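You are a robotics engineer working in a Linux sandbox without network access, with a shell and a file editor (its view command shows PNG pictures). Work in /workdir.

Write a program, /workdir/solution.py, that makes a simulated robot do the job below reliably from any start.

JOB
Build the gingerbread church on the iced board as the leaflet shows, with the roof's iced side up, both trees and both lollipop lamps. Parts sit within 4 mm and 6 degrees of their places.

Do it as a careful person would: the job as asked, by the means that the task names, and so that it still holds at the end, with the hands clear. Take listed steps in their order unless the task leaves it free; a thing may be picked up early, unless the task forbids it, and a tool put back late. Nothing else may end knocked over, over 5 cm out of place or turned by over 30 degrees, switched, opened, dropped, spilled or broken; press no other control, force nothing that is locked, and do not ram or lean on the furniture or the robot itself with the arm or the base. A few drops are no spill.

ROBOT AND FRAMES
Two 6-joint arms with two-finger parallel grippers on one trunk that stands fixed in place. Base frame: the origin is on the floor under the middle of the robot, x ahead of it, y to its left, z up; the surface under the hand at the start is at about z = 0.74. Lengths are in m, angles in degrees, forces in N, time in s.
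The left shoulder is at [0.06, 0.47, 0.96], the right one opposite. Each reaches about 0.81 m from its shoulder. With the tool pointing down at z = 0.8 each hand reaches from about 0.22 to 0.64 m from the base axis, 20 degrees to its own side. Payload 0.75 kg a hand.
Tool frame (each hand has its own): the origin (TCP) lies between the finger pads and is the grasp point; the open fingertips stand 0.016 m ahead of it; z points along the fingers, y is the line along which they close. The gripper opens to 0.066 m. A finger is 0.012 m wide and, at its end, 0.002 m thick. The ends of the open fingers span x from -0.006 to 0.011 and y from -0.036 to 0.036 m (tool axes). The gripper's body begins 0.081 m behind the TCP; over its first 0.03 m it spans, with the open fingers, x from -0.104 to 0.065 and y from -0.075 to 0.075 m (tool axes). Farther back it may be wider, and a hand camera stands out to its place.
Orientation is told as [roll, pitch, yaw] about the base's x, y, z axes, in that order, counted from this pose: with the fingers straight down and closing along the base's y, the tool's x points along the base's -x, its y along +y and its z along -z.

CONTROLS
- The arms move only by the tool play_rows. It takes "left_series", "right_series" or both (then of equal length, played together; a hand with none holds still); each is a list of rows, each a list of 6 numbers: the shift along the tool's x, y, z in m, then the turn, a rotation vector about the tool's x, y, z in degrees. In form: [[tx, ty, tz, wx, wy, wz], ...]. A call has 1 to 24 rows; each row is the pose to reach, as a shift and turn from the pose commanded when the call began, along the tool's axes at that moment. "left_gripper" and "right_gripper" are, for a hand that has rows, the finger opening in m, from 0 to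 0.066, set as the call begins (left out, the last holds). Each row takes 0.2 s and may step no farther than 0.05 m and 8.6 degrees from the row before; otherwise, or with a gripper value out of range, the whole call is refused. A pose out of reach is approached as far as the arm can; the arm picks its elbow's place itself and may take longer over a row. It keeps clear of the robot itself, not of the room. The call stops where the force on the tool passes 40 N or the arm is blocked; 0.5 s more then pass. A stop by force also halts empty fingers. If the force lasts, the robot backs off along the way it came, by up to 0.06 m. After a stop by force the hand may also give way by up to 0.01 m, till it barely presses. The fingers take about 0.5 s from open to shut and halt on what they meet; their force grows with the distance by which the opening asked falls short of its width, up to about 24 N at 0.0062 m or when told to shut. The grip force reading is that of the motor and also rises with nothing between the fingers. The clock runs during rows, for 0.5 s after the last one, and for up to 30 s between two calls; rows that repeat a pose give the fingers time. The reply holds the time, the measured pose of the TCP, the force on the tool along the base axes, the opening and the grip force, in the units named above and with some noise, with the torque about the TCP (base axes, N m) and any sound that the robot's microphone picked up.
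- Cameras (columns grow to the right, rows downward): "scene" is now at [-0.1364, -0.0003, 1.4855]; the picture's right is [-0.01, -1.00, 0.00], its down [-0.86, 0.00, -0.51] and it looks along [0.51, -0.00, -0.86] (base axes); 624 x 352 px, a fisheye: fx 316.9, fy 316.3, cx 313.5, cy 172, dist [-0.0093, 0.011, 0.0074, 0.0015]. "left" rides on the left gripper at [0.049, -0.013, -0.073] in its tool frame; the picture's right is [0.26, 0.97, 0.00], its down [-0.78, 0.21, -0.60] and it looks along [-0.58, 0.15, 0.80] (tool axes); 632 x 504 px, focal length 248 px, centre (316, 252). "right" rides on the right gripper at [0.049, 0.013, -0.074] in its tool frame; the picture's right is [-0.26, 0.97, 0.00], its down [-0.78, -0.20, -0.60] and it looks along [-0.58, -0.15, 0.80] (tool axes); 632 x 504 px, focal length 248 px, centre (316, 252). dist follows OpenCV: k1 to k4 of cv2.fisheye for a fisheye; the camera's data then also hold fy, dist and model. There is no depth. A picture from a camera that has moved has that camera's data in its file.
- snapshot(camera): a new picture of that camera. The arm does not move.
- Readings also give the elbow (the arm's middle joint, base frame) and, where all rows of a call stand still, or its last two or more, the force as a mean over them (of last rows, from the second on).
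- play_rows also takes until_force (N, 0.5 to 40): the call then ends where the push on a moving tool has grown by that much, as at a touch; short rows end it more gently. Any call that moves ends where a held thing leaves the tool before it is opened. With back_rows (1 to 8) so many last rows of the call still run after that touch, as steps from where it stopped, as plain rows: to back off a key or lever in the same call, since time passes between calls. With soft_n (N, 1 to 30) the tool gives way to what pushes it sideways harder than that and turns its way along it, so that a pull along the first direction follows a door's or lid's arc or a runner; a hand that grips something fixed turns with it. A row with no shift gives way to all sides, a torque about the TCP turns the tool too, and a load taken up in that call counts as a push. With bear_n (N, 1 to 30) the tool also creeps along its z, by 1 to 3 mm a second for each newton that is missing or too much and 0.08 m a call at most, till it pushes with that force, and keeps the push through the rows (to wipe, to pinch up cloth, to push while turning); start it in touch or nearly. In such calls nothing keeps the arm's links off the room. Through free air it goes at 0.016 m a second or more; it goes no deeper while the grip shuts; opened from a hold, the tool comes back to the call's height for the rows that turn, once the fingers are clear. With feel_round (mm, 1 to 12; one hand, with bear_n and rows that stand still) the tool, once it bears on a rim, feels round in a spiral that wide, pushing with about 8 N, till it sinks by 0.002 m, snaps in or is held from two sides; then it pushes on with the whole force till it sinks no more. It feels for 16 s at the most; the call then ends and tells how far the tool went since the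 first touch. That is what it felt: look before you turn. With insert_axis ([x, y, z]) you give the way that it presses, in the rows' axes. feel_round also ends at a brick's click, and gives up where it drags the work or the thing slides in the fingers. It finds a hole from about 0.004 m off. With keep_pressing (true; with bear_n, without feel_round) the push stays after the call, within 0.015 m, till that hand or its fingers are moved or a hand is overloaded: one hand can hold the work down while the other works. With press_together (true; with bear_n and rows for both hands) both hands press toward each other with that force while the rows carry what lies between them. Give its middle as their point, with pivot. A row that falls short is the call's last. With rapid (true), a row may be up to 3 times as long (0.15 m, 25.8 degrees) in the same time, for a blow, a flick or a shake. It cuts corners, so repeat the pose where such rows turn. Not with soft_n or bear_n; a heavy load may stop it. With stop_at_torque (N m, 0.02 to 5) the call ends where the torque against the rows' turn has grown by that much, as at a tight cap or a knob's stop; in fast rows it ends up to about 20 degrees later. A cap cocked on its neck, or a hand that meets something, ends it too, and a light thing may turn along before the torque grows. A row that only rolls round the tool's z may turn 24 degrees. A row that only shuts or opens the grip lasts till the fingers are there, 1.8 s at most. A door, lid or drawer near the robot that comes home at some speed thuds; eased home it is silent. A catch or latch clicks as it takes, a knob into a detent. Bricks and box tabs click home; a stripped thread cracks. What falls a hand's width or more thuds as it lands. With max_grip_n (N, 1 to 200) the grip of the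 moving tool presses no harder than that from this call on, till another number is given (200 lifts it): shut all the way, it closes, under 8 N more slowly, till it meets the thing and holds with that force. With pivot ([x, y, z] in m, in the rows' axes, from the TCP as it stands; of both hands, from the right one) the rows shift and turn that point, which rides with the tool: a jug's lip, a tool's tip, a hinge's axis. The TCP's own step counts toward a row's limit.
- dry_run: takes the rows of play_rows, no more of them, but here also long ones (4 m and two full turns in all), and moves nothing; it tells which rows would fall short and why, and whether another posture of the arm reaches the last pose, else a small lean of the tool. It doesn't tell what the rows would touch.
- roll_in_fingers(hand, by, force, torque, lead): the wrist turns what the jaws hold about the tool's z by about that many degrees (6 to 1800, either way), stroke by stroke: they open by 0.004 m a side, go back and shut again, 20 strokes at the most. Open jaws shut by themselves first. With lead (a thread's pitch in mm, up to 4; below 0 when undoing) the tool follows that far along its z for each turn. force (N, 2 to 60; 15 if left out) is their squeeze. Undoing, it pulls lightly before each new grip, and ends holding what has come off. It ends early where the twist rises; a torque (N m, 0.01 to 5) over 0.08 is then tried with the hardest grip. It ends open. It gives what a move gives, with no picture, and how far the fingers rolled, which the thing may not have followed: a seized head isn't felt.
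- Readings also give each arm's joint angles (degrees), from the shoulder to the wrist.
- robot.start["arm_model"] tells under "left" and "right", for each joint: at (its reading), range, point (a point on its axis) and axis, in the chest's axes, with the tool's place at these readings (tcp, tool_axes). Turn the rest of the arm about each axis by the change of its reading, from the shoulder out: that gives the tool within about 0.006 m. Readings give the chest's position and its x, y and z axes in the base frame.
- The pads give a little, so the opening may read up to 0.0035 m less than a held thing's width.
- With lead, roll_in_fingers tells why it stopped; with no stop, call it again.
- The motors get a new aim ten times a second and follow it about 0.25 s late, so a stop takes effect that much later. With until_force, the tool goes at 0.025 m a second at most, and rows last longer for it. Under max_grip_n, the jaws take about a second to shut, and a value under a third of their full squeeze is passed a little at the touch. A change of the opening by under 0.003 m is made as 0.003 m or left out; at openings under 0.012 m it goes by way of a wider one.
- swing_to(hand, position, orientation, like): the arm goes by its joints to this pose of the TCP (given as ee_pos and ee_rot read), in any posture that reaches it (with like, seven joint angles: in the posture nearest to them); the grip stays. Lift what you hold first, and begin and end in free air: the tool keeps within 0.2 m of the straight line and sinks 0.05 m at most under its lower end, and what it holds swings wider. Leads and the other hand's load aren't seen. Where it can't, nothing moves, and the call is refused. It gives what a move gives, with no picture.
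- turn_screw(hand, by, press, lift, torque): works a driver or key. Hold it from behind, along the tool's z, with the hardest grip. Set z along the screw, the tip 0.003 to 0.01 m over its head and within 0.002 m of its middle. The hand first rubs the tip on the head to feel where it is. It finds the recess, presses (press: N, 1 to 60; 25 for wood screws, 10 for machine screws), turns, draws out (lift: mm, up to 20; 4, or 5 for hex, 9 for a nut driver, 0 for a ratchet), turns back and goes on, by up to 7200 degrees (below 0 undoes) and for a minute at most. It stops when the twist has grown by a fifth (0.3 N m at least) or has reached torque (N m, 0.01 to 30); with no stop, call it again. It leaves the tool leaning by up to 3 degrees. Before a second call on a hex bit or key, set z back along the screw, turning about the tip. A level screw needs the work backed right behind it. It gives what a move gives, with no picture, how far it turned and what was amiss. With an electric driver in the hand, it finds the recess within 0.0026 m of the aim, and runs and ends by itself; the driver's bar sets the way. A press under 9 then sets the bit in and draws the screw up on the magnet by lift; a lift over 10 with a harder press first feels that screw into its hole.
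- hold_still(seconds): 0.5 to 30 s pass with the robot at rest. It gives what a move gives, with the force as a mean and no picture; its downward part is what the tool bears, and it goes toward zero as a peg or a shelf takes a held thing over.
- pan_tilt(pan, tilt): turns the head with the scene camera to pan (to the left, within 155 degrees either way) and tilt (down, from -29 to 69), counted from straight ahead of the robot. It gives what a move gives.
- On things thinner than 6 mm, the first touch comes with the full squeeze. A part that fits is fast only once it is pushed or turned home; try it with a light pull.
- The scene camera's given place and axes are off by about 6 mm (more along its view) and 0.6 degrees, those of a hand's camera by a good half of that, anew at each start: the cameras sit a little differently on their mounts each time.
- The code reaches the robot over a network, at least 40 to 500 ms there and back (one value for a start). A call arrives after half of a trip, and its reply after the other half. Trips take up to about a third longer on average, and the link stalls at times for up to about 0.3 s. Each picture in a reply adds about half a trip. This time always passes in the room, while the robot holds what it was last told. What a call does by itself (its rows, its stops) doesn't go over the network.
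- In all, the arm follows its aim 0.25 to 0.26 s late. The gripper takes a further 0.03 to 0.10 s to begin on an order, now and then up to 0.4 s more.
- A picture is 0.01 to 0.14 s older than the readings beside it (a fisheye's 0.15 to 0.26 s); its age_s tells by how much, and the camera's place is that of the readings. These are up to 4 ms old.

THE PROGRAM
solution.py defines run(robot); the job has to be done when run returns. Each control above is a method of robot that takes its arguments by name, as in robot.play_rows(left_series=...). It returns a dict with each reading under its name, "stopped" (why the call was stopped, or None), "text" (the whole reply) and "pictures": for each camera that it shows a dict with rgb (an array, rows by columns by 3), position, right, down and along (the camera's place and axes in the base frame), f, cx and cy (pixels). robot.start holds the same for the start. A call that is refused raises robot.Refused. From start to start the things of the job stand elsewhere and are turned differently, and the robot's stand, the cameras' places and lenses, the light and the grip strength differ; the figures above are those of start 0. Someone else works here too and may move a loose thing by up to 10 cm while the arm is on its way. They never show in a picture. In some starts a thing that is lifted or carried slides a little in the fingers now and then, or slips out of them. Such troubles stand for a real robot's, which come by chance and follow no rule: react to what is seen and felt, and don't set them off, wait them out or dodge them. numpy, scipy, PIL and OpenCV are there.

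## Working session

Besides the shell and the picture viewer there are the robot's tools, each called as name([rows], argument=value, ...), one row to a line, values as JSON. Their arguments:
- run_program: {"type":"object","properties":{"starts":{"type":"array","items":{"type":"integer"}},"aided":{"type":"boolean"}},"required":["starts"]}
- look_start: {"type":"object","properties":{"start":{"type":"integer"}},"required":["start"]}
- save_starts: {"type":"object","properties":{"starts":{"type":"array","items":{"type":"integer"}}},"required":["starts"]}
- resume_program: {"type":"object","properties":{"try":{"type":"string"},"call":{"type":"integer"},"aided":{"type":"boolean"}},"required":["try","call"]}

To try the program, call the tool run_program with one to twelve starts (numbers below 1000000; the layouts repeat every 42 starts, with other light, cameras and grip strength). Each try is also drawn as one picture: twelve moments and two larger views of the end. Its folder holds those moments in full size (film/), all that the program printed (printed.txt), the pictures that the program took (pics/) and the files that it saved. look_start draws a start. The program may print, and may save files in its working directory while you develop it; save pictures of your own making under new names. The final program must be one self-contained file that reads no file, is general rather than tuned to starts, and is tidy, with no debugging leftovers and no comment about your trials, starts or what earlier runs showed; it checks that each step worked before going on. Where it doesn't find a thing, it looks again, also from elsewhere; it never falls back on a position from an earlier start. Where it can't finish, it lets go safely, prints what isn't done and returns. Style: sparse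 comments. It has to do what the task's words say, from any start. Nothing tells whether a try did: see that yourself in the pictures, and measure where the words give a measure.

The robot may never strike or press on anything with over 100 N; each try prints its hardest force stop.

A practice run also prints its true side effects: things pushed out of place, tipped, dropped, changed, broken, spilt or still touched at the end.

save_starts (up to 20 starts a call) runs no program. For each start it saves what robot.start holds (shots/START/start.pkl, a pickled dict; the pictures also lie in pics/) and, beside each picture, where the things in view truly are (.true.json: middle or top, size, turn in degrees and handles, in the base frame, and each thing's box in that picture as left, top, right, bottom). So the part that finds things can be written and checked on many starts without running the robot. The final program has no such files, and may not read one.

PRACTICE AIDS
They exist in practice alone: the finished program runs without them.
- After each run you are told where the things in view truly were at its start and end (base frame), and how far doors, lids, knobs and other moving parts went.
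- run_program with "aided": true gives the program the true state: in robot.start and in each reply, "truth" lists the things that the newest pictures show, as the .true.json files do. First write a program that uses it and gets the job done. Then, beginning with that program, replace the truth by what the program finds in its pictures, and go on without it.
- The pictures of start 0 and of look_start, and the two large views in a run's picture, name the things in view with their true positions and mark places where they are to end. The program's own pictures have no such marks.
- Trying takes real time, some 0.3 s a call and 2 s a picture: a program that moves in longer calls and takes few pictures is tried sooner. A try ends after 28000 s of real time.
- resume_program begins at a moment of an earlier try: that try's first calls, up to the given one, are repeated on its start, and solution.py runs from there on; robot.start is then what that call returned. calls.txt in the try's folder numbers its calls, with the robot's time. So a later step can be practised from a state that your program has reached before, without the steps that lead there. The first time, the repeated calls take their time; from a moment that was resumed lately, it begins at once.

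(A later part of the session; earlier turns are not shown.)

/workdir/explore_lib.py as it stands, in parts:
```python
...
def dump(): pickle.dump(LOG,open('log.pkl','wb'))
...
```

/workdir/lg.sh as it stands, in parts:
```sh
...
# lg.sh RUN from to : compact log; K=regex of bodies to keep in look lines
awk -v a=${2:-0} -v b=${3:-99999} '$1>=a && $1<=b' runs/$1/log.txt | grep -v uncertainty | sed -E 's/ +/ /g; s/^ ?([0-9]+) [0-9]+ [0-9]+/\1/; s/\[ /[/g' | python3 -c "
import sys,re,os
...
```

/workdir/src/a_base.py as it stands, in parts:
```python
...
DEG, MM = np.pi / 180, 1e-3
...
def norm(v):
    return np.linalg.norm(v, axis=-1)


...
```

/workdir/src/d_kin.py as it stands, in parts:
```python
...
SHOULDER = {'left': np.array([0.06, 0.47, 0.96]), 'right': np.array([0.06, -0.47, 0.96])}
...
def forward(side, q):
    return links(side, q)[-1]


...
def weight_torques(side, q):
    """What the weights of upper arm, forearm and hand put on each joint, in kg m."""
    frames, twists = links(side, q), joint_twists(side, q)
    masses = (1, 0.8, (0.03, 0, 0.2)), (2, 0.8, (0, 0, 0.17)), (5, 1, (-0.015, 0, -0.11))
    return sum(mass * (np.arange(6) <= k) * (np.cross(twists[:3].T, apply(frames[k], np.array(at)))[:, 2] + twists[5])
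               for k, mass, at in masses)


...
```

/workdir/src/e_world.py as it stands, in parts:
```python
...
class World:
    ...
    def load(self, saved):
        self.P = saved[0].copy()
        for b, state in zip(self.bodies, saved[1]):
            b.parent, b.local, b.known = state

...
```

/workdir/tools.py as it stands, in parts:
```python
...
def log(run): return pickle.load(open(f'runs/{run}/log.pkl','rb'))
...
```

View /workdir/tmp/a.png

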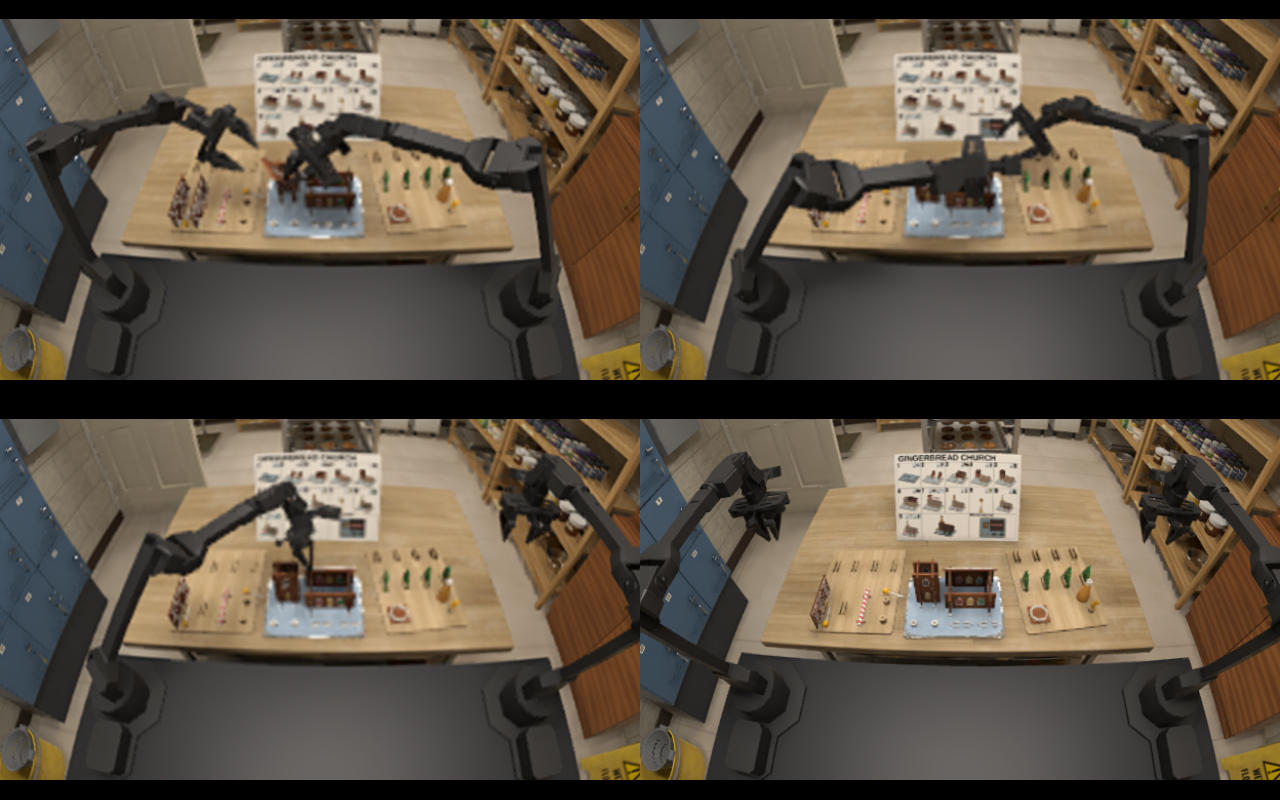

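```bash
cd /workdir && grep -E "=====|placed|FAILED|!!|straighten|CAUGHT|plan |put_aside" runs/062_start90/log.txt | sed -E 's/ +/ /g; s/^ ?([0-9]+) [0-9]+ [0-9]+/\1/' | cut -c1-150 | awk '$1<=860' | head -90
```

```text
60 put_aside True (83.1s)
73 ===== 0 gable
73 plan l [ 3. -0. 99.] dir [-0. 0. -1.] release [ 0.0 0.0 0.0 mm 0.0 0.0 180.0 deg] cost 0.2 
80 plan l [ 3. -0. 98.] dir [-0. 0. -1.] release [ 0.0 0.0 0.0 mm 0.0 0.0 180.0 deg] cost 0.0 
102 placed 0 gable [ 0.4 0.4 -0.6 mm -0.3 0.0 -0.4 deg] true-est [ 7.8 -1. 0.4] tilt 0 yaw 180.0
105 ===== 1 gable
105 plan l [ 3. 0. 97.] dir [ 0.5 0. -0.87] release [ 0.0 0.0 0.0 mm -0.0 0.0 -0.0 deg] cost 4.5 
112 plan l [ 3. 0. 97.] dir [ 0.5 0. -0.87] release [ 0.0 0.0 0.0 mm -0.0 0.0 -0.0 deg] cost 2.4 
139 placed 1 gable [ -0.6 -0.0 -0.2 mm 0.1 -0.0 -0.2 deg] true-est [ 8. -0.4 0.3] tilt 0 yaw 0.0
141 ===== 2 nave wall
141 plan l [ 2. 0. 53.] dir [ 0.26 -0. -0.97] release [ 0.0 0.0 0.0 mm 0.0 -0.0 0.0 deg] cost 2.3 
149 plan l [ 5. 0. 54.] dir [ 0.26 -0. -0.96] release [ 0.0 0.0 0.0 mm 0.0 -0.0 -0.0 deg] cost 1.9 
160 peck nave wall 76 CAUGHT (9.6s)
170 peck nave wall 76 CAUGHT (13.6s)
181 peck nave wall 76 CAUGHT (17.4s)
188 peck nave wall 76 CAUGHT (6.9s)
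195 peck nave wall 76 CAUGHT (7.0s)
205 peck nave wall 76 CAUGHT (12.1s)
232 peck nave wall 0 CAUGHT (7.5s)
239 placed 2 nave wall [ 1.0 0.8 0.4 mm -0.1 -0.2 0.2 deg] true-est [ 8. -0.1 -0.3] tilt 1 yaw -89.0
242 ===== 3 nave wall
242 plan l [ 8. -0. 55.] dir [ 0.26 0. -0.97] release [ 0.0 0.0 0.0 mm 0.0 -0.0 0.0 deg] cost 0.8 
249 plan l [ 9. -0. 57.] dir [ 0.26 0. -0.97] release [ 0.0 0.0 0.0 mm 0.0 0.0 0.0 deg] cost 0.1 
261 peck nave wall 76 CAUGHT (15.7s)
289 peck nave wall 41 CAUGHT (30.5s)
297 peck nave wall 41 CAUGHT (14.7s)
310 peck nave wall 41 CAUGHT (18.8s)
319 peck nave wall 41 CAUGHT (13.9s)
330 peck nave wall 41 CAUGHT (19.6s)
345 peck nave wall 41 CAUGHT (14.8s)
356 peck nave wall 41 CAUGHT (9.8s)
370 peck nave wall 41 CAUGHT (20.6s)
392 peck nave wall 41 CAUGHT (23.0s)
393 FAILED in seat the nave wall does not go in
397 ===== 3 nave wall
397 plan l [ 9. 0. 57.] dir [ 0.27 -0. -0.96] release [ 0.0 0.0 0.0 mm 0.0 0.0 0.0 deg] cost 0.1 
413 peck nave wall 76 CAUGHT (20.4s)
424 peck nave wall 76 CAUGHT (15.5s)
434 peck nave wall 76 CAUGHT (9.7s)
448 peck nave wall 76 CAUGHT (20.4s)
464 peck nave wall 76 CAUGHT (16.6s)
486 peck nave wall 76 CAUGHT (31.7s)
503 peck nave wall 76 CAUGHT (22.4s)
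516 peck nave wall 76 CAUGHT (18.2s)
530 peck nave wall 76 CAUGHT (22.3s)
544 peck nave wall 76 CAUGHT (16.7s)
545 FAILED in seat the nave wall does not go in
549 ===== 3 nave wall
549 plan l [ 8. 0. 56.] dir [ 0.26 -0.01 -0.96] release [ 0.0 0.0 0.0 mm 0.0 0.0 0.0 deg] cost 0.1 
562 peck nave wall 76 CAUGHT (18.3s)
575 peck nave wall 76 CAUGHT (20.8s)
588 peck nave wall 76 CAUGHT (17.8s)
599 peck nave wall 76 CAUGHT (16.8s)
618 peck nave wall 76 CAUGHT (23.5s)
629 peck nave wall 76 CAUGHT (13.0s)
645 peck nave wall 76 CAUGHT (23.0s)
659 peck nave wall 76 CAUGHT (22.7s)
677 peck nave wall 76 CAUGHT (24.1s)
688 peck nave wall 41 CAUGHT (15.8s)
689 FAILED in seat the nave wall does not go in
693 ===== 3 nave wall
693 plan l [ 8. 0. 56.] dir [ 0.26 -0.01 -0.97] release [ 0.0 0.0 0.0 mm 0.0 0.0 0.0 deg] cost 0.1 
702 peck nave wall 76 CAUGHT (5.0s)
710 peck nave wall 76 CAUGHT (8.4s)
721 peck nave wall 76 CAUGHT (14.9s)
735 peck nave wall 76 CAUGHT (18.6s)
748 peck nave wall 76 CAUGHT (10.4s)
759 peck nave wall 76 CAUGHT (12.8s)
773 peck nave wall 76 CAUGHT (20.6s)
783 peck nave wall 76 CAUGHT (11.7s)
795 peck nave wall 76 CAUGHT (14.5s)
808 peck nave wall 76 CAUGHT (18.9s)
809 FAILED in seat the nave wall does not go in
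813 ===== 3 nave wall
825 put_aside True (30.5s)
825 plan l [-2. 0. 53.] dir [-0.26 -0. -0.97] release [ 0.0 0.0 0.0 mm 0.0 -0.0 180.0 deg] cost 1.6 
836 plan l [-8. 0. 55.] dir [-0.26 -0. -0.96] release [ 0.0 0.0 0.0 mm 0.0 -0.0 180.0 deg] cost 0.1 
```

```bash
cd /workdir && awk '$1>=250 && $1<=312' runs/062_start90/log.txt | grep -v uncert | sed -E 's/ +/ /g; s/^ ?([0-9]+) [0-9]+ [0-9]+/\1/' | cut -c1-150 | head -64; python3 - <<'EOF'
import pickle,numpy as np
np.set_printoptions(suppress=True,precision=0,linewidth=200)
M=pickle.load(open('runs/062_start90/moves.pkl','rb'))
for m in M:
    if m[0] in (156,157,158,256,257,258,282,283,284,845,846,847,848,849,850): print(m[0],m[1],np.degrees(m[5]))
EOF
grep draw_board runs/062_start90/log.txt runs/062_start92/log.txt runs/062_start85/log.txt
```

```text
252 look l bo0:69/196 nawa3:76/165 nawa4:52/112 ga5:76/108 ga6:80/155 lotowa10:83/40 ca19:65/31 
255 look r bo0:63/248 nawa3:75/71 nawa4:73/293 ga5:69/87 ga6:74/171 
255 measure_held nave wall in hand [ 8.5 0.1 56.8 mm -0.5 164.8 -1.3 deg] true-est [ 7.1 -0.5 0.3] tilt 0 yaw -90.0 (11.6s)
256 line l off [ 0.9 -0.2 1.4 mm -0.2 -0.2 0.0 deg] f [-0.8 -1.3 1.1] part [ 0.5 1.0 80.4 mm 0.2 -0.3 -0.0 deg]
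257 look r bo0:63/248 nawa3:77/62 nawa4:72/300 ga5:66/79 ga6:74/160 
258 line l off [ 0.4 -0.7 1.0 mm -0.0 0.1 -0.0 deg] f [0.3 0. 2. ] part [ 0.7 0.2 80.0 mm -0.0 -0.0 -0.1 deg]
259 line l off [ 0.3 -1.0 1.2 mm -0.1 0.1 -0.1 deg] f [-0.2 0.5 1.2] part [ 1.1 0.0 80.2 mm -0.1 -0.1 -0.1 deg]
260 line l off [ -0.1 0.2 -1.0 mm -0.0 0.1 0.0 deg] f [ 1.5 -3. 0.8] part [ -0.2 -0.4 78.0 mm -0.1 -0.0 0.0 deg]
261 sink part [ 0.7 0.3 74.6 mm 0.1 -0.3 0.1 deg] step 6.0 f [ 0.4 -2. 3.5] 
261 peck nave wall 76 CAUGHT (15.7s)
262 line l off [ -0.2 -0.0 -0.5 mm -0.1 -0.0 0.1 deg] f [ 0.5 -1.1 -4.1] part [ 0.8 0.1 85.4 mm 0.1 -0.4 0.2 deg] 
263 look l bo0:67/191 nawa3:75/172 nawa4:62/111 ga5:69/123 ga6:80/130 lotowa10:83/21 ca19:69/18 
265 look r bo0:65/314 nawa3:79/58 nawa4:74/287 ga5:75/104 ga6:74/164 ca19:84/53 
265 measure_held nave wall in hand [ 8.2 0.1 56.8 mm -0.2 164.5 -0.9 deg] true-est [ 7.4 -0.8 0.1] tilt 1 yaw -89.0 (7.8s)
266 line l off [ 0.5 -0.7 1.7 mm -0.2 0.1 0.2 deg] f [ 0.4 -1.1 1.2] part [ 0.8 0.4 80.7 mm -0.0 -0.2 0.1 deg]
267 look r bo0:66/306 nawa3:77/64 nawa4:72/277 ga5:74/96 ga6:74/168 ca19:84/52 
268 line l off [ 0.5 -0.4 1.8 mm -0.1 -0.2 0.1 deg] f [-0.6 0.1 1.5] part [ 0.3 0.5 80.9 mm 0.2 -0.1 0.1 deg]
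269 line l off [ 0.3 -0.7 1.4 mm -0.1 0.0 0.0 deg] f [ 1.4 -1.9 1.5] part [ 0.6 0.1 80.4 mm -0.0 -0.1 0.0 deg]
270 sink part [ 1.1 0.3 74.3 mm 0.1 -0.2 -0.0 deg] step 7.2 f [-0.6 -1.1 1.2] 
271 sink part [ 0.5 0.3 72.3 mm 0.1 -0.2 0.1 deg] step 1.5 f [ 0.4 -0.6 2.6] 
272 sink part [ 0.5 -0.2 69.1 mm -0.1 -0.0 0.0 deg] step 1.5 f [-1.4 2.1 1.2] 
273 sink part [ 1.1 0.4 69.0 mm -0.0 -0.1 0.0 deg] step 1.5 f [ 0.6 -1.1 2.5] 
274 sink part [ 1.0 0.6 67.4 mm -0.0 -0.1 0.0 deg] step 1.5 f [-0.9 -0.2 2.3] 
275 sink part [ 0.8 0.3 65.3 mm -0.0 -0.1 0.1 deg] step 1.5 f [ 1. -1.9 2.2] 
276 sink part [ 0.8 0.3 64.2 mm -0.0 -0.1 -0.0 deg] step 1.5 f [-3. 2.9 1. ] 
277 sink part [ 0.9 0.4 63.4 mm -0.0 -0.1 -0.0 deg] step 1.5 f [ 0.5 -0.5 2. ] 
277 peck nave wall 76 through (18.3s)
278 line l off [ 0.8 -1.2 2.3 mm -0.1 0.0 0.0 deg] f [-0.3 -0.6 1.6] part [ 1.3 0.7 46.4 mm -0.0 -0.1 0.0 deg]
279 look r bo0:66/263 nawa3:80/108 nawa4:63/214 ga5:71/78 ga6:76/164 ca19:85/42 
280 line l off [ 1.3 -0.9 2.7 mm -0.2 -0.0 0.1 deg] f [ 0.7 -1.8 1.9] part [ 1.0 1.1 46.7 mm 0.0 -0.2 0.0 deg]
281 line l off [ 1.0 -0.6 2.4 mm -0.2 -0.0 -0.0 deg] f [ 0.2 -0.5 2.3] part [ 0.7 0.9 46.4 mm 0.0 -0.2 -0.1 deg]
282 line l off [ 0.8 -0.8 2.2 mm -0.2 -0.0 0.1 deg] f [0.3 0.2 1.4] part [ 0.9 0.6 46.2 mm 0.0 -0.2 0.0 deg]
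283 line l off [ 0.3 -0.8 1.4 mm -0.2 -0.1 -0.0 deg] f [-0.8 0. 2. ] part [ 0.9 0.3 45.4 mm 0.1 -0.2 -0.0 deg]
284 sink part [ 1.4 0.2 37.9 mm 0.1 -0.2 -0.0 deg] step 7.2 f [-0.3 1.6 1.4] 
285 sink part [ 2.1 0.6 37.6 mm 0.2 -0.4 -0.1 deg] step 1.5 f [-0.1 -1.2 1.9] 
286 sink part [ 1.5 0.2 35.0 mm 0.1 -0.3 -0.1 deg] step 1.5 f [-1. 2.1 1.5] 
287 sink part [ 1.7 0.3 34.8 mm 0.1 -0.3 -0.1 deg] step 1.5 f [ 1.4 -0.9 1.3] 
288 sink part [ 1.9 0.3 33.2 mm 0.1 -0.3 -0.1 deg] step 1.5 f [ 0.3 -0.1 1.3] 
289 sink part [ 2.1 0.5 32.8 mm 0.2 -0.3 -0.1 deg] step 1.5 f [-0.1 -0.2 2.6] 
289 peck nave wall 41 CAUGHT (30.5s)
290 line l off [ 0.7 -0.0 0.1 mm 0.1 -0.1 -0.2 deg] f [ 1.2 -1.9 -3.5] part [ 2.0 1.4 51.1 mm 0.3 -0.2 -0.3 deg] 
291 look l bo0:69/207 ritr2:72/22 nawa3:73/164 nawa4:57/110 ga5:59/80 ga6:77/81 
293 look r bo0:65/288 nawa3:82/41 nawa4:67/271 ga5:71/88 ga6:71/134 
293 measure_held nave wall in hand [ 8.1 0.1 56.4 mm -0.2 164.8 -0.9 deg] true-est [ 7.4 -0.1 -0.3] tilt 0 yaw -90.0 (12.8s)
294 line l off [ 1.1 -1.4 2.3 mm -0.2 -0.3 0.1 deg] f [-0.4 -0.4 1.7] part [ 2.2 1.4 46.4 mm 0.3 -0.2 0.1 deg]
295 look r bo0:65/271 nawa3:78/43 nawa4:67/250 ga5:70/88 ga6:74/131 
296 line l off [ -0.3 0.3 -0.1 mm 0.2 0.2 0.2 deg] f [-2. 3.6 0.8] part [ 0.0 -0.5 44.0 mm -0.1 0.2 0.2 deg]
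297 sink part [ 1.4 1.3 40.5 mm 0.2 -0.1 0.2 deg] step 6.5 f [ 0. -0.5 1.8] (4.2s)
297 peck nave wall 41 CAUGHT (14.7s)
298 line l off [ 0.4 -0.4 0.4 mm 0.1 0.1 0.1 deg] f [ 2. -2.2 -3.8] part [ 1.7 1.6 51.4 mm 0.1 -0.0 0.2 deg] 
299 look l bo0:67/208 ritr2:72/19 nawa3:75/174 nawa4:58/111 ga5:58/84 ga6:78/81 
301 look r bo0:68/311 nawa3:80/42 nawa4:68/275 ga5:70/95 ga6:71/151 
303 look r bo0:65/295 nawa3:77/84 nawa4:65/276 ga5:74/97 ga6:73/179 
303 measure_held nave wall in hand [ 8.3 0.1 56.9 mm -0.3 164.7 -0.6 deg] true-est [ 6.8 -0.1 0.4] tilt 1 yaw -90.0 (18.3s)
304 line l off [ -0.2 -1.0 1.9 mm -0.2 -0.1 0.1 deg] f [-0.7 1.2 1.3] part [ 0.7 0.1 46.0 mm 0.1 -0.2 0.1 deg]
305 look r bo0:67/282 nawa3:75/89 nawa4:66/250 ga5:71/97 ga6:73/177 
306 line l off [ -0.2 -0.6 1.9 mm -0.2 -0.1 0.2 deg] f [-1.1 0.8 1.5] part [ 0.3 0.1 46.0 mm 0.1 -0.2 0.2 deg]
307 line l off [ 1.1 -0.9 1.4 mm -0.0 -0.1 0.2 deg] f [-0.3 0.1 2. ] part [ 0.4 1.4 45.6 mm 0.1 -0.0 0.2 deg]
308 line l off [ 0.9 -0.9 2.0 mm -0.0 0.0 0.2 deg] f [0.8 0.7 2. ] part [ 0.4 1.1 46.2 mm -0.0 -0.0 0.2 deg]
309 line l off [ 0.5 -0.1 2.0 mm -0.0 -0.1 0.2 deg] f [-0.3 0.5 1.5] part [ -0.4 0.8 46.2 mm 0.1 -0.0 0.2 deg]
310 sink part [ 1.6 1.1 40.7 mm 0.2 -0.4 0.2 deg] step 7.6 f [ 0.4 -0.1 4. ] 
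310 peck nave wall 41 CAUGHT (18.8s)
311 line l off [ 0.3 -0.0 1.1 mm 0.0 -0.1 0.2 deg] f [-0.2 -0.1 -4.5] part [ 1.6 1.5 52.1 mm 0.3 -0.4 0.4 deg] 
312 look l bo0:67/215 ritr2:75/19 nawa3:77/181 nawa4:61/112 ga5:64/88 ga6:79/82 
157 left [ -47.   58.   30.  -10.   79. -136.]
256 left [-53.  42.  59. -10.  65.  40.]
258 left [-53.  42.  59. -10.  65.  40.]
282 left [-53.  44.  62. -11.  60.  41.]
283 left [-53.  44.  63. -11.  60.  41.]
845 left [ -53.   42.   61.   -9.   63. -140.]
846 left [ -53.   42.   61.  -10.   63. -140.]
847 left [ -53.   41.   62.   -9.   62. -140.]
runs/062_start90/log.txt:  73   184  270 draw_board_near [389.88  43.13 750.65] -89.7 (117.0s)
runs/062_start90/log.txt:  73   184  270 draw_board_near [389.88  43.13 750.65] -89.7 
runs/062_start90/log.txt:  73   184  270 draw_board_near [389.88  43.13 750.65] -89.7 
runs/062_start92/log.txt:  47   128  243 draw_board_near [389.13  37.95 749.82] -91.2 (29.4s)
runs/062_start92/log.txt:  47   128  243 draw_board_near [389.13  37.95 749.82] -91.2 
runs/062_start92/log.txt:  47   128  243 draw_board_near [389.13  37.95 749.82] -91.2 
runs/062_start85/log.txt:  47   106  219 draw_board_near [351.81 123.79 750.23] -89.7 (25.3s)
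runs/062_start85/log.txt:  47   106  219 draw_board_near [351.81 123.79 750.23] -89.7 
runs/062_start85/log.txt:  47   106  219 draw_board_near [351.81 123.79 750.23] -89.7 
```

```bash
cd /workdir && cat > stat1.py <<'EOF'
from dev import *
import re
rows=[]
for f in sorted(glob.glob('runs/05[5-9]*/log.txt')+glob.glob('runs/06*/log.txt')):
    try: M=pickle.load(open(f[:-7]+'moves.pkl','rb'))
    except Exception: continue
    Q={m[0]:m for m in M};cur=None
    for l in open(f):
        w=l.split()
        if len(w)<4 or not w[0].isdigit(): continue
        n=int(w[0])
        if w[3]=='=====':
            cur=dict(run=f[5:-8],k=int(w[4]),e=[],c=0,s=[],q=None,fail=0);rows.append(cur)
        elif cur is None: continue
        elif w[3]=='line' and 'part' in l and n in Q and l.rstrip().endswith('deg]') and not l.endswith(' \n'):
            v=[float(x) for x in re.findall(r'-?\d+\.\d',l.split('off')[1])[:6]]
            cur['e'].append(v);cur['q']=Q[n][5];cur['side']=Q[n][1]
        elif w[3]=='sink':
            cur['s'].append([float(x) for x in re.findall(r'-?\d+\.\d',l.split('part')[1])[:6]])
        elif w[3]=='peck' and 'CAUGHT' in l and float(w[-3] if w[-1][0]=='(' else w[-2])>10: cur['c']+=1
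        elif w[3]=='placed': cur=None
pickle.dump(rows,open('tmp/stat1.pkl','wb'))
R=[r for r in rows if r['q'] is not None and r['s']]
for r in R:
    T=forward(r['side'],r['q']);r['reach']=norm(T[:2,3]-SHOULDER[r['side']][:2])*1000;r['load']=weight_torques(r['side'],r['q'])[1]
print(len(R))
for lo,hi in ((0,400),(400,450),(450,500),(500,540),(540,570),(570,600),(600,630),(630,800)):
    S=[r for r in R if lo<=r['reach']<hi]
    if not S: continue
    e=np.concatenate([r['e'] for r in S]);s=np.concatenate([r['s'] for r in S]);N=[r for r in S if r['k'] in(2,3)];U=[r for r in S if r['k'] in(6,7)]
    print(lo,hi,len(S),'lineup rms xy %.2f z %.2f'%(np.sqrt((e[:,:2]**2).sum(1).mean()),np.sqrt((e[:,2]**2).mean())),'sink xy %.2f'%np.sqrt((s[:,:2]**2).sum(1).mean()),'nave',sorted(r['c'] for r in N),'upper',sorted(r['c'] for r in U))
for r in R:
    if r['k'] in (2,3) and r['c']>=2: print(r['run'],r['k'],r['side'],r['c'],(r['q']/DEG).round(0),'%.0f'%r['reach'])
EOF
python3 stat1.py
```

```text
395
0 400 42 lineup rms xy 1.13 z 0.71 sink xy 0.95 nave [0] upper [0, 0]
400 450 71 lineup rms xy 0.92 z 0.65 sink xy 0.88 nave [0, 0, 0, 0, 0] upper [0, 0, 0, 0, 0, 0, 0, 0, 0, 0, 0]
450 500 66 lineup rms xy 1.19 z 0.75 sink xy 1.06 nave [0, 0, 0, 0, 0, 0, 0, 0] upper [0, 0, 0, 1]
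500 540 51 lineup rms xy 1.37 z 1.28 sink xy 1.18 nave [0, 0, 0, 0, 0, 1, 1] upper [0, 0, 0, 0, 0, 0, 1, 2, 3]
540 570 38 lineup rms xy 1.34 z 1.37 sink xy 1.13 nave [0, 0, 0, 0, 0, 0] upper [0, 0]
570 600 29 lineup rms xy 1.42 z 2.12 sink xy 1.45 nave [0, 0, 1, 1, 10, 10, 10, 10] upper [0, 0]
600 630 43 lineup rms xy 1.32 z 2.05 sink xy 1.13 nave [0, 0, 0, 4] upper [0, 0, 0, 0, 1, 1, 1]
630 800 55 lineup rms xy 1.22 z 2.62 sink xy 1.15 nave [0, 0, 1, 6] upper [0]
062_start90 2 left 6 [ -47.   61.   38.  -11.   69. -134.] 631
062_start90 3 left 10 [-53.  44.  63. -11.  59.  41.] 587
062_start90 3 left 10 [-53.  42.  59. -10.  65.  40.] 586
062_start90 3 left 10 [-53.  45.  62. -10.  61.  40.] 587
062_start90 3 left 10 [-53.  42.  59. -10.  65.  39.] 587
062_start92 2 left 4 [ -47.   59.   35.   -9.   76. -134.] 624
```

```bash
cd /workdir && awk '$1>=402 && $1<=470' runs/062_start90/log.txt | grep -vE "uncert| look " | sed -E 's/ +/ /g; s/^ ?([0-9]+) [0-9]+ [0-9]+/\1/; s/f \[[^]]*\]//' | cut -c1-130 | head -60; cat >> stat1.py <<'EOF'
for lo,hi in ((0,500),(500,570),(570,800)):
    a=[];b=[]
    for r in R:
        if lo<=r['reach']<hi:
            e=np.array(r['e'])[:,:3];a+=list(e[:-1]);b+=list(e[1:])
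    a,b=np.array(a),np.array(b)
    print(lo,hi,len(a),'coef',(a*b).sum(0)/(a*a).sum(0),'rms',np.sqrt((b*b).mean(0)),'mean',b.mean(0))
EOF
python3 stat1.py | tail -3
```

```text
403 measure_held nave wall in hand [ 8.4 0.2 56.6 mm -0.1 164.5 -0.5 deg] true-est [ 7.6 -0.9 -0. ] tilt 0 yaw -90.0 (12.3s)
404 line l of f [-1.1 0.1 2.5] part [ 0.6 1.2 81.1 mm 0.2 -0.1 0.0 deg]
406 line l of f [ 1.4 -0.9 1.7] part [ 1.7 0.4 82.2 mm -0.0 -0.4 0.0 deg]
407 line l of f [ 1.3 -1.6 2.6] part [ 1.3 0.3 80.9 mm 0.2 -0.4 -0.1 deg]
408 line l of f [ 0.9 -1.8 1. ] part [ 0.9 0.4 80.9 mm -0.0 -0.1 0.2 deg]
409 line l of f [-0.2 -0.8 2.2] part [ 1.0 0.8 80.3 mm 0.2 -0.3 0.2 deg]
410 sink part [ 0.6 0.2 72.0 mm 0.1 -0.2 0.1 deg] step 7.1  
411 sink part [ 0.4 0.2 70.9 mm 0.1 -0.2 0.1 deg] step 1.5  
412 sink part [ 0.2 0.3 70.1 mm 0.1 -0.2 0.1 deg] step 1.5  
413 sink part [ 0.6 0.7 69.9 mm 0.2 -0.3 0.2 deg] step 1.5  
413 peck nave wall 76 CAUGHT (20.4s)
414 line l of f [ 0.4 -0.6 -3.4] part [ 1.1 0.4 86.5 mm 0.1 -0.4 0.4 deg] 
417 measure_held nave wall in hand [ 8.0 0.2 57.0 mm 0.0 164.6 -0.5 deg] true-est [ 7.4 -0.2 0.4] tilt 1 yaw -90.0 (8.9s)
418 line l of f [-2.4 3.7 1.4] part [ 0.6 0.4 79.5 mm -0.0 -0.1 0.1 deg]
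420 line l of f [ 0.2 -0.5 2.4] part [ 1.2 0.5 82.3 mm 0.2 -0.5 0.1 deg]
421 line l of f [ 1.1 -1. 1.7] part [ 1.4 0.1 81.5 mm 0.0 -0.2 -0.2 deg]
422 line l of f [ 0.2 -0.5 1.2] part [ 1.2 0.5 82.1 mm 0.1 -0.2 0.1 deg]
423 line l of f [ 1.3 -1.8 2.4] part [ 0.4 0.4 80.9 mm 0.0 -0.1 0.1 deg]
424 sink part [ 1.1 0.9 75.5 mm 0.1 -0.1 0.1 deg] step 7.5  
424 peck nave wall 76 CAUGHT (15.5s)
425 line l of f [ 0.5 -1.5 -4.9] part [ 1.0 1.6 85.6 mm 0.1 0.1 -0.0 deg] 
429 measure_held nave wall in hand [ 8.0 0.2 56.3 mm -0.4 164.5 -0.9 deg] true-est [ 7.2 -0.7 -0.2] tilt 0 yaw -90.0 (13.2s)
430 line l of f [ 0.9 -0.9 1.4] part [ 2.4 1.5 81.1 mm 0.4 -0.4 0.1 deg]
432 line l of f [-0.7 -0.7 1.5] part [ 0.9 -0.1 80.7 mm -0.1 -0.1 -0.1 deg]
433 sink part [ 1.5 0.5 73.6 mm -0.0 -0.2 -0.0 deg] step 7.3  
434 sink part [ 1.8 0.8 73.1 mm 0.1 -0.3 -0.0 deg] step 1.5  
434 peck nave wall 76 CAUGHT (9.7s)
435 line l of f [ 0.3 -1.3 -4.4] part [ 2.1 1.4 85.9 mm 0.2 -0.3 -0.0 deg] 
438 measure_held nave wall in hand [ 8.4 0.2 56.6 mm -0.1 164.6 -0.8 deg] true-est [ 6.7 -0.6 -0.4] tilt 1 yaw -90.0 (8.6s)
439 line l of f [-1. 1.1 1.4] part [ 0.3 0.5 80.9 mm 0.1 -0.2 0.2 deg]
441 line l of f [ 0.6 -1.7 1.8] part [ 0.1 2.7 81.1 mm 0.3 -0.4 0.2 deg]
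442 line l of f [-0.5 1.5 1.2] part [ -0.2 1.4 80.9 mm 0.1 -0.0 0.1 deg]
443 line l of f [-0.7 2.7 1.7] part [ 0.8 1.3 80.5 mm 0.3 -0.3 -0.1 deg]
444 line l of f [ 0.2 -0.9 0.7] part [ -0.8 -0.3 76.8 mm -0.1 -0.1 0.3 deg]
445 sink part [ -0.9 -0.2 72.7 mm -0.1 -0.0 0.1 deg] step 5.4  
446 sink part [ -1.1 -0.2 71.9 mm -0.2 0.1 0.1 deg] step 1.5  
447 sink part [ -1.7 -0.6 69.8 mm -0.3 0.3 0.1 deg] step 1.5  
448 sink part [ -0.4 0.5 70.0 mm -0.0 0.1 -0.0 deg] step 1.5  
448 peck nave wall 76 CAUGHT (20.4s)
449 line l of f [ 0.8 -0.2 -2.8] part [ -0.6 2.0 86.6 mm 0.1 0.2 0.1 deg] 
456 measure_held nave wall in hand [ 8.3 0.3 56.2 mm -0.2 164.6 0.1 deg] true-est [ 7.8 -0.3 -0. ] tilt 1 yaw -90.0 (25.8s)
457 line l of f [ 0.1 -1.5 2.6] part [ 1.4 0.3 81.8 mm 0.2 -0.6 -0.0 deg]
459 line l of f [ 0.9 -0.5 1.3] part [ 1.3 0.3 82.3 mm 0.1 -0.2 -0.0 deg]
460 line l of f [ 0.3 -1.2 2. ] part [ 1.9 -0.9 81.2 mm 0.2 -0.1 -0.2 deg]
461 line l of f [ 2.3 -2.9 1.3] part [ 0.4 -0.1 78.2 mm 0.1 -0.2 0.1 deg]
462 sink part [ -0.6 -0.0 72.7 mm -0.0 0.1 0.2 deg] step 6.1  
463 sink part [ -0.2 0.3 72.7 mm -0.0 -0.0 0.2 deg] step 1.5  
464 sink part [ 0.1 0.8 71.9 mm 0.1 -0.0 0.2 deg] step 1.5  
464 peck nave wall 76 CAUGHT (16.6s)
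465 line l of f [ 0.8 0.8 -3.6] part [ 0.7 1.6 87.1 mm 0.3 -0.2 0.2 deg] 
0 500 409 coef [0.3  0.45 0.33] rms [0.78 0.79 0.68] mean [ 0.06 -0.04  0.07]
500 570 296 coef [0.51 0.35 0.36] rms [1.   0.97 1.33] mean [-0.2   0.09 -0.41]
570 800 575 coef [0.42 0.5  0.51] rms [0.93 0.94 2.28] mean [ 0.17 -0.16  0.34]
```

```bash
cd /workdir && grep -E "=====|CAUGHT" runs/062_start92/log.txt | head -9 | cut -c1-80; cat > jv.py <<'EOF'
from dev import *
np.set_printoptions(suppress=True,precision=2,linewidth=220,formatter={'float':lambda v:'%5.2f'%v})
M=pickle.load(open(f'runs/{sys.argv[1]}/moves.pkl','rb'));a,b=int(sys.argv[2]),int(sys.argv[3])
for n,side,q0,path,cmd,q1,held in M:
    if a<=n<=b and held:
        T,T1=forward(side,path[-1]),forward(side,q1)
        last=path[-1]-path[max(0,len(path)-7)]
        print(n,side[0],len(path),'last',last[:5]/DEG,'lead',(cmd-path[-1])[:5]/DEG,'err',(q1-path[-1])[:5]/DEG,'mm',(T1-T)[:3,3]/MM)
EOF
python3 jv.py 062_start92 126 200
```

```text
  47   128  243 ===== 0 gable
  81   211  330 ===== 1 gable
 114   290  413 ===== 2 nave wall
 132   342  466 peck nave wall 76 CAUGHT (10.9s)
 149   374  507 peck nave wall 76 CAUGHT (22.9s)
 175   428  573 peck nave wall 41 CAUGHT (30.3s)
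 190   463  623 peck nave wall 41 CAUGHT (15.3s)
 215   551  737 ===== 1 gable
 222   578  773 ===== 1 gable
129 l 10 last [ 0.01 -0.24  1.88 -0.05 -1.59] lead [ 0.29 -2.43 -0.13 -0.17 -0.07] err [ 0.08 -0.45  1.05  0.06 -0.43] mm [-0.01  1.57 -1.03]
131 l 10 last [-0.00 -0.27  1.76 -0.06 -1.48] lead [-0.04 -2.37 -0.16 -0.17 -0.05] err [ 0.02 -0.48  1.05 -0.01 -0.58] mm [-0.30  0.61 -0.55]
133 l 5 last [ 0.00  0.24 -1.60  0.03  1.34] lead [-0.04 -0.62 -0.97  0.01  0.18] err [-0.01  0.45 -0.42  0.10  0.29] mm [-0.04  0.40 -2.65]
138 l 7 last [-0.01 -0.43  1.95  0.05 -1.50] lead [-0.36 -2.33 -0.17 -0.17 -0.03] err [-0.03 -0.52  1.26  0.00 -0.66] mm [-0.92  0.54 -1.32]
140 l 11 last [ 0.00 -0.28  1.81 -0.04 -1.50] lead [ 0.29 -2.29 -0.20 -0.17 -0.01] err [ 0.12 -0.31 -1.10 -0.01  1.01] mm [ 1.09  0.53  9.15]
141 l 7 last [-0.05 -0.09  1.66 -0.02 -1.39] lead [-0.36 -2.25 -0.17 -0.17 -0.03] err [-0.08 -0.24 -0.04 -0.00  0.15] mm [-0.69 -0.51  2.73]
150 l 9 last [ 0.00  0.38 -3.40  0.08  2.96] lead [-0.04 -0.63 -0.93  0.01  0.15] err [ 0.02 -0.10  1.38 -0.02 -0.58] mm [-1.31  1.70 -6.61]
154 l 10 last [ 0.00 -0.30  1.84 -0.02 -1.54] lead [ 0.29 -2.23 -0.18 -0.16 -0.03] err [ 0.04 -0.50  1.40 -0.06 -0.69] mm [-0.69  1.14 -2.34]
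156 l 11 last [-0.00 -0.31  1.87 -0.04 -1.54] lead [ 0.29 -2.19 -0.21 -0.17 -0.00] err [ 0.01  0.54 -0.69  0.00  0.60] mm [-0.41  0.52 -2.17]
157 l 11 last [-0.00 -0.37  1.98 -0.03 -1.61] lead [-0.04 -2.19 -0.18 -0.17 -0.03] err [-0.01 -0.18  0.54  0.09 -0.15] mm [-0.51  0.82 -1.17]
158 l 11 last [-0.00 -0.33  1.92 -0.04 -1.57] lead [-0.04 -2.17 -0.21 -0.17 -0.02] err [-0.02  0.69 -1.49  0.04  0.92] mm [ 0.19 -0.39  0.53]
164 l 12 last [-0.00  0.19  1.05 -0.06 -1.23] lead [-0.04 -0.61 -0.18 -0.17 -0.04] err [ 0.02  0.51 -0.46  0.11  0.45] mm [-0.23  0.96 -3.21]
166 l 11 last [ 0.00  0.15  0.95 -0.07 -1.11] lead [ 0.29 -0.64 -0.16 -0.17 -0.06] err [ 0.26 -0.09  0.91 -0.08 -0.19] mm [ 0.27  3.56 -4.12]
167 l 11 last [-0.01  0.19  0.86 -0.05 -1.06] lead [-0.38 -0.64 -0.18 -0.16 -0.05] err [-0.18 -0.16  0.58  0.15 -0.44] mm [-1.33 -0.65 -1.42]
168 l 11 last [ 0.01  0.20  0.88 -0.06 -1.05] lead [ 0.27 -0.64 -0.21 -0.16 -0.03] err [ 0.14  0.52 -0.95  0.03  0.83] mm [ 0.87  1.23 -0.63]
169 l 10 last [-0.01  0.14  0.95 -0.05 -1.11] lead [-0.36 -0.68 -0.21 -0.16 -0.03] err [ 0.05  0.63 -0.01  0.18  0.18] mm [-0.42  2.12 -6.94]
176 l 8 last [ 0.00 -0.50 -2.00  0.12  2.45] lead [-0.05 -2.21 -0.98  0.01  0.17] err [-0.02 -0.21  1.20  0.03 -0.49] mm [-1.60  1.69 -4.45]
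183 l 7 last [ 0.03  0.22  1.17 -0.03 -1.30] lead [ 0.25 -0.70 -0.22 -0.16 -0.03] err [-0.02  0.05 -0.29  0.04  0.24] mm [ 0.03 -0.19  0.94]
191 l 8 last [ 0.00 -0.53 -1.89  0.12  2.38] lead [-0.05 -2.19 -1.00  0.01  0.20] err [ 0.02  0.65 -0.50  0.10  0.44] mm [-0.30  0.99 -4.48]
```

```bash
cd /workdir && cat >> stat1.py <<'EOF'
print('elbow')
for lo,hi in ((0,35),(35,45),(45,55),(55,65),(65,80),(80,100),(100,180)):
    S=[r for r in R if lo<=r['q'][2]/DEG<hi]
    if not S: continue
    e=np.concatenate([r['e'] for r in S]);s=np.concatenate([r['s'] for r in S])
    print(lo,hi,len(S),'lineup rms xy %.2f z %.2f'%(np.sqrt((e[:,:2]**2).sum(1).mean()),np.sqrt((e[:,2]**2).mean())),'sink xy %.2f'%np.sqrt((s[:,:2]**2).sum(1).mean()),'reach %.0f'%np.mean([r['reach'] for r in S]),np.bincount([r['k'] for r in S],minlength=20))
print('load')
for lo,hi in ((0,.6),(.6,.7),(.7,.8),(.8,.9),(.9,1),(1,1.1),(1.1,2)):
    S=[r for r in R if lo<=abs(r['load'])<hi]
    if not S: continue
    e=np.concatenate([r['e'] for r in S]);s=np.concatenate([r['s'] for r in S])
    print(lo,hi,len(S),'lineup rms xy %.2f z %.2f'%(np.sqrt((e[:,:2]**2).sum(1).mean()),np.sqrt((e[:,2]**2).mean())),'sink xy %.2f'%np.sqrt((s[:,:2]**2).sum(1).mean()),'reach %.0f'%np.mean([r['reach'] for r in S]))
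EOF
python3 stat1.py | tail -16; grep -E "=====|placed|FAILED|!!|straighten|plan |put_aside|lose" runs/062_start90/log.txt | sed -E 's/ +/ /g; s/^ ?([0-9]+) [0-9]+ [0-9]+/\1/' | cut -c1-150 | awk '$1>=860' | head -60
```

```text
elbow
0 35 5 lineup rms xy 1.42 z 3.97 sink xy 1.26 reach 634 [0 3 1 0 0 0 0 0 0 0 0 0 0 0 0 0 1 0 0 0]
35 45 33 lineup rms xy 1.42 z 2.77 sink xy 1.26 reach 650 [1 1 2 1 3 1 0 0 0 3 5 0 5 4 3 0 2 2 0 0]
45 55 38 lineup rms xy 1.29 z 1.78 sink xy 1.15 reach 624 [3 0 3 1 4 5 0 0 2 5 2 1 2 1 4 1 0 4 0 0]
55 65 64 lineup rms xy 1.25 z 1.82 sink xy 1.17 reach 586 [5 6 2 6 5 3 5 2 2 6 2 3 5 2 0 2 1 5 1 1]
65 80 55 lineup rms xy 1.24 z 1.30 sink xy 1.14 reach 547 [3 3 8 6 0 0 4 5 4 3 1 2 2 0 1 5 3 1 2 2]
80 100 84 lineup rms xy 1.09 z 0.89 sink xy 0.98 reach 468 [ 8  4  3  6  0  1  6  5  2  1  3 11  3  1  5  1  3  2 13  6]
100 180 116 lineup rms xy 1.29 z 0.76 sink xy 1.09 reach 429 [ 0  3  1  3  7  9  4  7  9  1  5  0  0 12  4  8  7  3 18 15]
load
0 0.6 18 lineup rms xy 0.90 z 0.60 sink xy 0.77 reach 361
0.6 0.7 38 lineup rms xy 1.04 z 0.70 sink xy 0.93 reach 410
0.7 0.8 67 lineup rms xy 1.26 z 0.77 sink xy 1.14 reach 449
0.8 0.9 67 lineup rms xy 1.28 z 0.92 sink xy 1.07 reach 469
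0.9 1 64 lineup rms xy 1.06 z 1.19 sink xy 0.99 reach 527
1 1.1 101 lineup rms xy 1.36 z 1.84 sink xy 1.25 reach 606
1.1 2 40 lineup rms xy 1.34 z 3.04 sink xy 1.20 reach 660
896 placed 3 nave wall [ -0.8 1.9 -0.1 mm 0.1 -0.3 -0.3 deg] true-est [ 7.8 -0.6 0.1] tilt 0 yaw 90.0
899 ===== 4 lower tower wall
899 plan r [-27. 0. 57.] dir [ 0.71 -0. -0.71] > l [ -1. 0. 114.] dir [-0.71 -0. -0.71] release [ 0.0 0.0 0.0 mm 0.0 -0.0 -180.0 deg] cost 13.4 
907 plan r [-24. 0. 59.] dir [ 0.71 -0. -0.7 ] > l [ -1. 0. 114.] dir [-0.71 -0. -0.71] release [ 0.0 0.0 0.0 mm -0.0 0.0 180.0 deg] cost 12.6 
928 plan l [ 1. 0. 111.] dir [-0.7 -0. -0.71] release [ 0.0 0.0 0.0 mm -0.0 -0.0 180.0 deg] cost 0.0 
984 placed 4 lower tower wall [ -0.9 -1.0 0.0 mm -0.3 -0.1 -1.4 deg] true-est [ 7.4 -1.4 -0.5] tilt 0 yaw 179.0
987 ===== 5 lower tower wall
987 plan r [-24. 0. 85.] dir [ 0.87 -0. -0.5 ] > l [ 4. 0. 116.] dir [-0.5 -0. -0.87] release [ 0.0 0.0 0.0 mm -0.0 -0.0 -180.0 deg] cost 13.9 
995 plan r [-24. 0. 83.] dir [ 0.86 0. -0.5 ] > l [ 4. 0. 116.] dir [-0.5 -0. -0.87] release [ 0.0 0.0 0.0 mm 0.0 -0.0 -180.0 deg] cost 12.6 
1016 plan l [ 8. 0. 113.] dir [-0.48 -0. -0.88] release [ 0.0 0.0 0.0 mm -0.0 -0.0 180.0 deg] cost 0.0 
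1043 placed 5 lower tower wall [ -0.1 1.4 -0.6 mm 0.1 -0.2 -0.9 deg] true-est [ 7.2 -1.3 0.1] tilt 0 yaw 179.0
1045 ===== 6 upper tower wall
1045 plan r [-29. 0. 106.] dir [ 0.87 -0. -0.5 ] > l [ -2. 0. 121.] dir [-0.26 -0. -0.97] release [ 0.0 0.0 0.0 mm 0.0 -0.0 180.0 deg] cost 14.6 
1053 plan r [-28. 0. 106.] dir [ 0.87 -0. -0.5 ] > l [ -2. 0. 121.] dir [-0.26 -0. -0.97] release [ 0.0 0.0 0.0 mm 0.0 -0.0 180.0 deg] cost 13.5 
1072 plan l [ -3. 0. 119.] dir [-0.26 -0. -0.97] release [ 0.0 0.0 0.0 mm 0.0 -0.0 180.0 deg] cost 1.3 
1112 placed 6 upper tower wall [ -0.7 -0.4 -0.3 mm -0.4 0.0 -0.2 deg] true-est [ 7.3 -1. 0.3] tilt 0 yaw 90.0
1114 ===== 7 upper tower wall
1114 plan r [-24. -0. 85.] dir [ 0.87 -0. -0.5 ] > l [ -2. -0. 121.] dir [-0.26 0. -0.97] release [ 0.0 0.0 0.0 mm -0.0 0.0 -180.0 deg] cost 14.3 
1122 plan r [-24. -0. 84.] dir [ 0.86 -0. -0.5 ] > l [ -2. -0. 121.] dir [-0.26 0. -0.97] release [ 0.0 0.0 0.0 mm 0.0 -0.0 180.0 deg] cost 13.4 
1140 plan l [ -1. -0. 119.] dir [-0.25 0. -0.97] release [ 0.0 0.0 0.0 mm 0.0 -0.0 180.0 deg] cost 1.1 
1175 placed 7 upper tower wall [ -0.6 -0.2 -0.3 mm 0.3 0.1 -1.0 deg] true-est [ 7.2 -0.3 0.1] tilt 0 yaw 89.0
1179 ===== 8 roof panel
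1179 plan l [-3. -0. 61.] dir [-0. 0. -1.] release [ 0.0 0.0 0.4 mm 1.0 0.0 -0.0 deg] cost 2.2 
1191 plan l [-6. -0. 62.] dir [-0. 0. -1.] release [ 0.0 0.0 0.4 mm 1.0 0.0 -0.0 deg] cost 0.3 
1213 placed 8 roof panel [ -3.9 -0.1 0.6 mm 0.1 0.1 -0.3 deg] true-est [ 7.9 -1.2 0.1] tilt 45 yaw 90.0
1247 straighten roof panel [ -2.6 -0.2 0.3 mm 0.1 0.3 -0.4 deg] (65.2s)
1250 ===== 9 roof panel
1250 plan l [-37. -0. 71.] dir [ 0.26 0. -0.97] release [ 0.0 0.1 -0.4 mm 18.0 0.0 0.0 deg] cost 8.9 
1261 plan l [-42. -0. 71.] dir [ 0.25 0. -0.97] release [ 0.0 0.1 -0.4 mm 18.0 0.0 0.0 deg] cost 4.5 
1296 placed 9 roof panel [ 6.1 0.9 0.9 mm 0.5 0.1 0.1 deg] true-est [ 6.6 -0.3 -0. ] tilt 45 yaw -90.0
1354 straighten roof panel [ -1.7 0.3 1.2 mm 0.0 -0.5 -0.3 deg] (130.6s)
1356 ===== 10 cap
1358 plan r [ -0. -26. 13.] dir [ 0. 0.26 -0.97] > l [ 0. 9. 11.] dir [-0. -0.87 -0.5 ] release [ 0.0 0.0 0.0 mm -0.0 -0.0 90.0 deg] cost 15.5 
1366 plan r [ -0. -26. 14.] dir [ 0. 0.26 -0.97] > l [ 0. 9. 11.] dir [-0. -0.87 -0.5 ] release [ 0.0 0.0 0.0 mm -0.0 -0.0 90.0 deg] cost 14.6 
1383 plan l [ 0. 9. 12.] dir [-0. -0.87 -0.49] release [ 0.0 0.0 0.0 mm 0.0 0.0 90.0 deg] cost 0.8 
1406 placed 10 cap [ -2.2 -0.6 0.4 mm 0.1 -0.4 0.9 deg] true-est -
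1417 lose roof panel 
1417 ===== 9 roof panel
1505 FAILED in search the roof panel was not found
1507 ===== 9 roof panel
1588 FAILED in search the roof panel was not found
1589 ===== 9 roof panel
1670 FAILED in search the roof panel was not found
```

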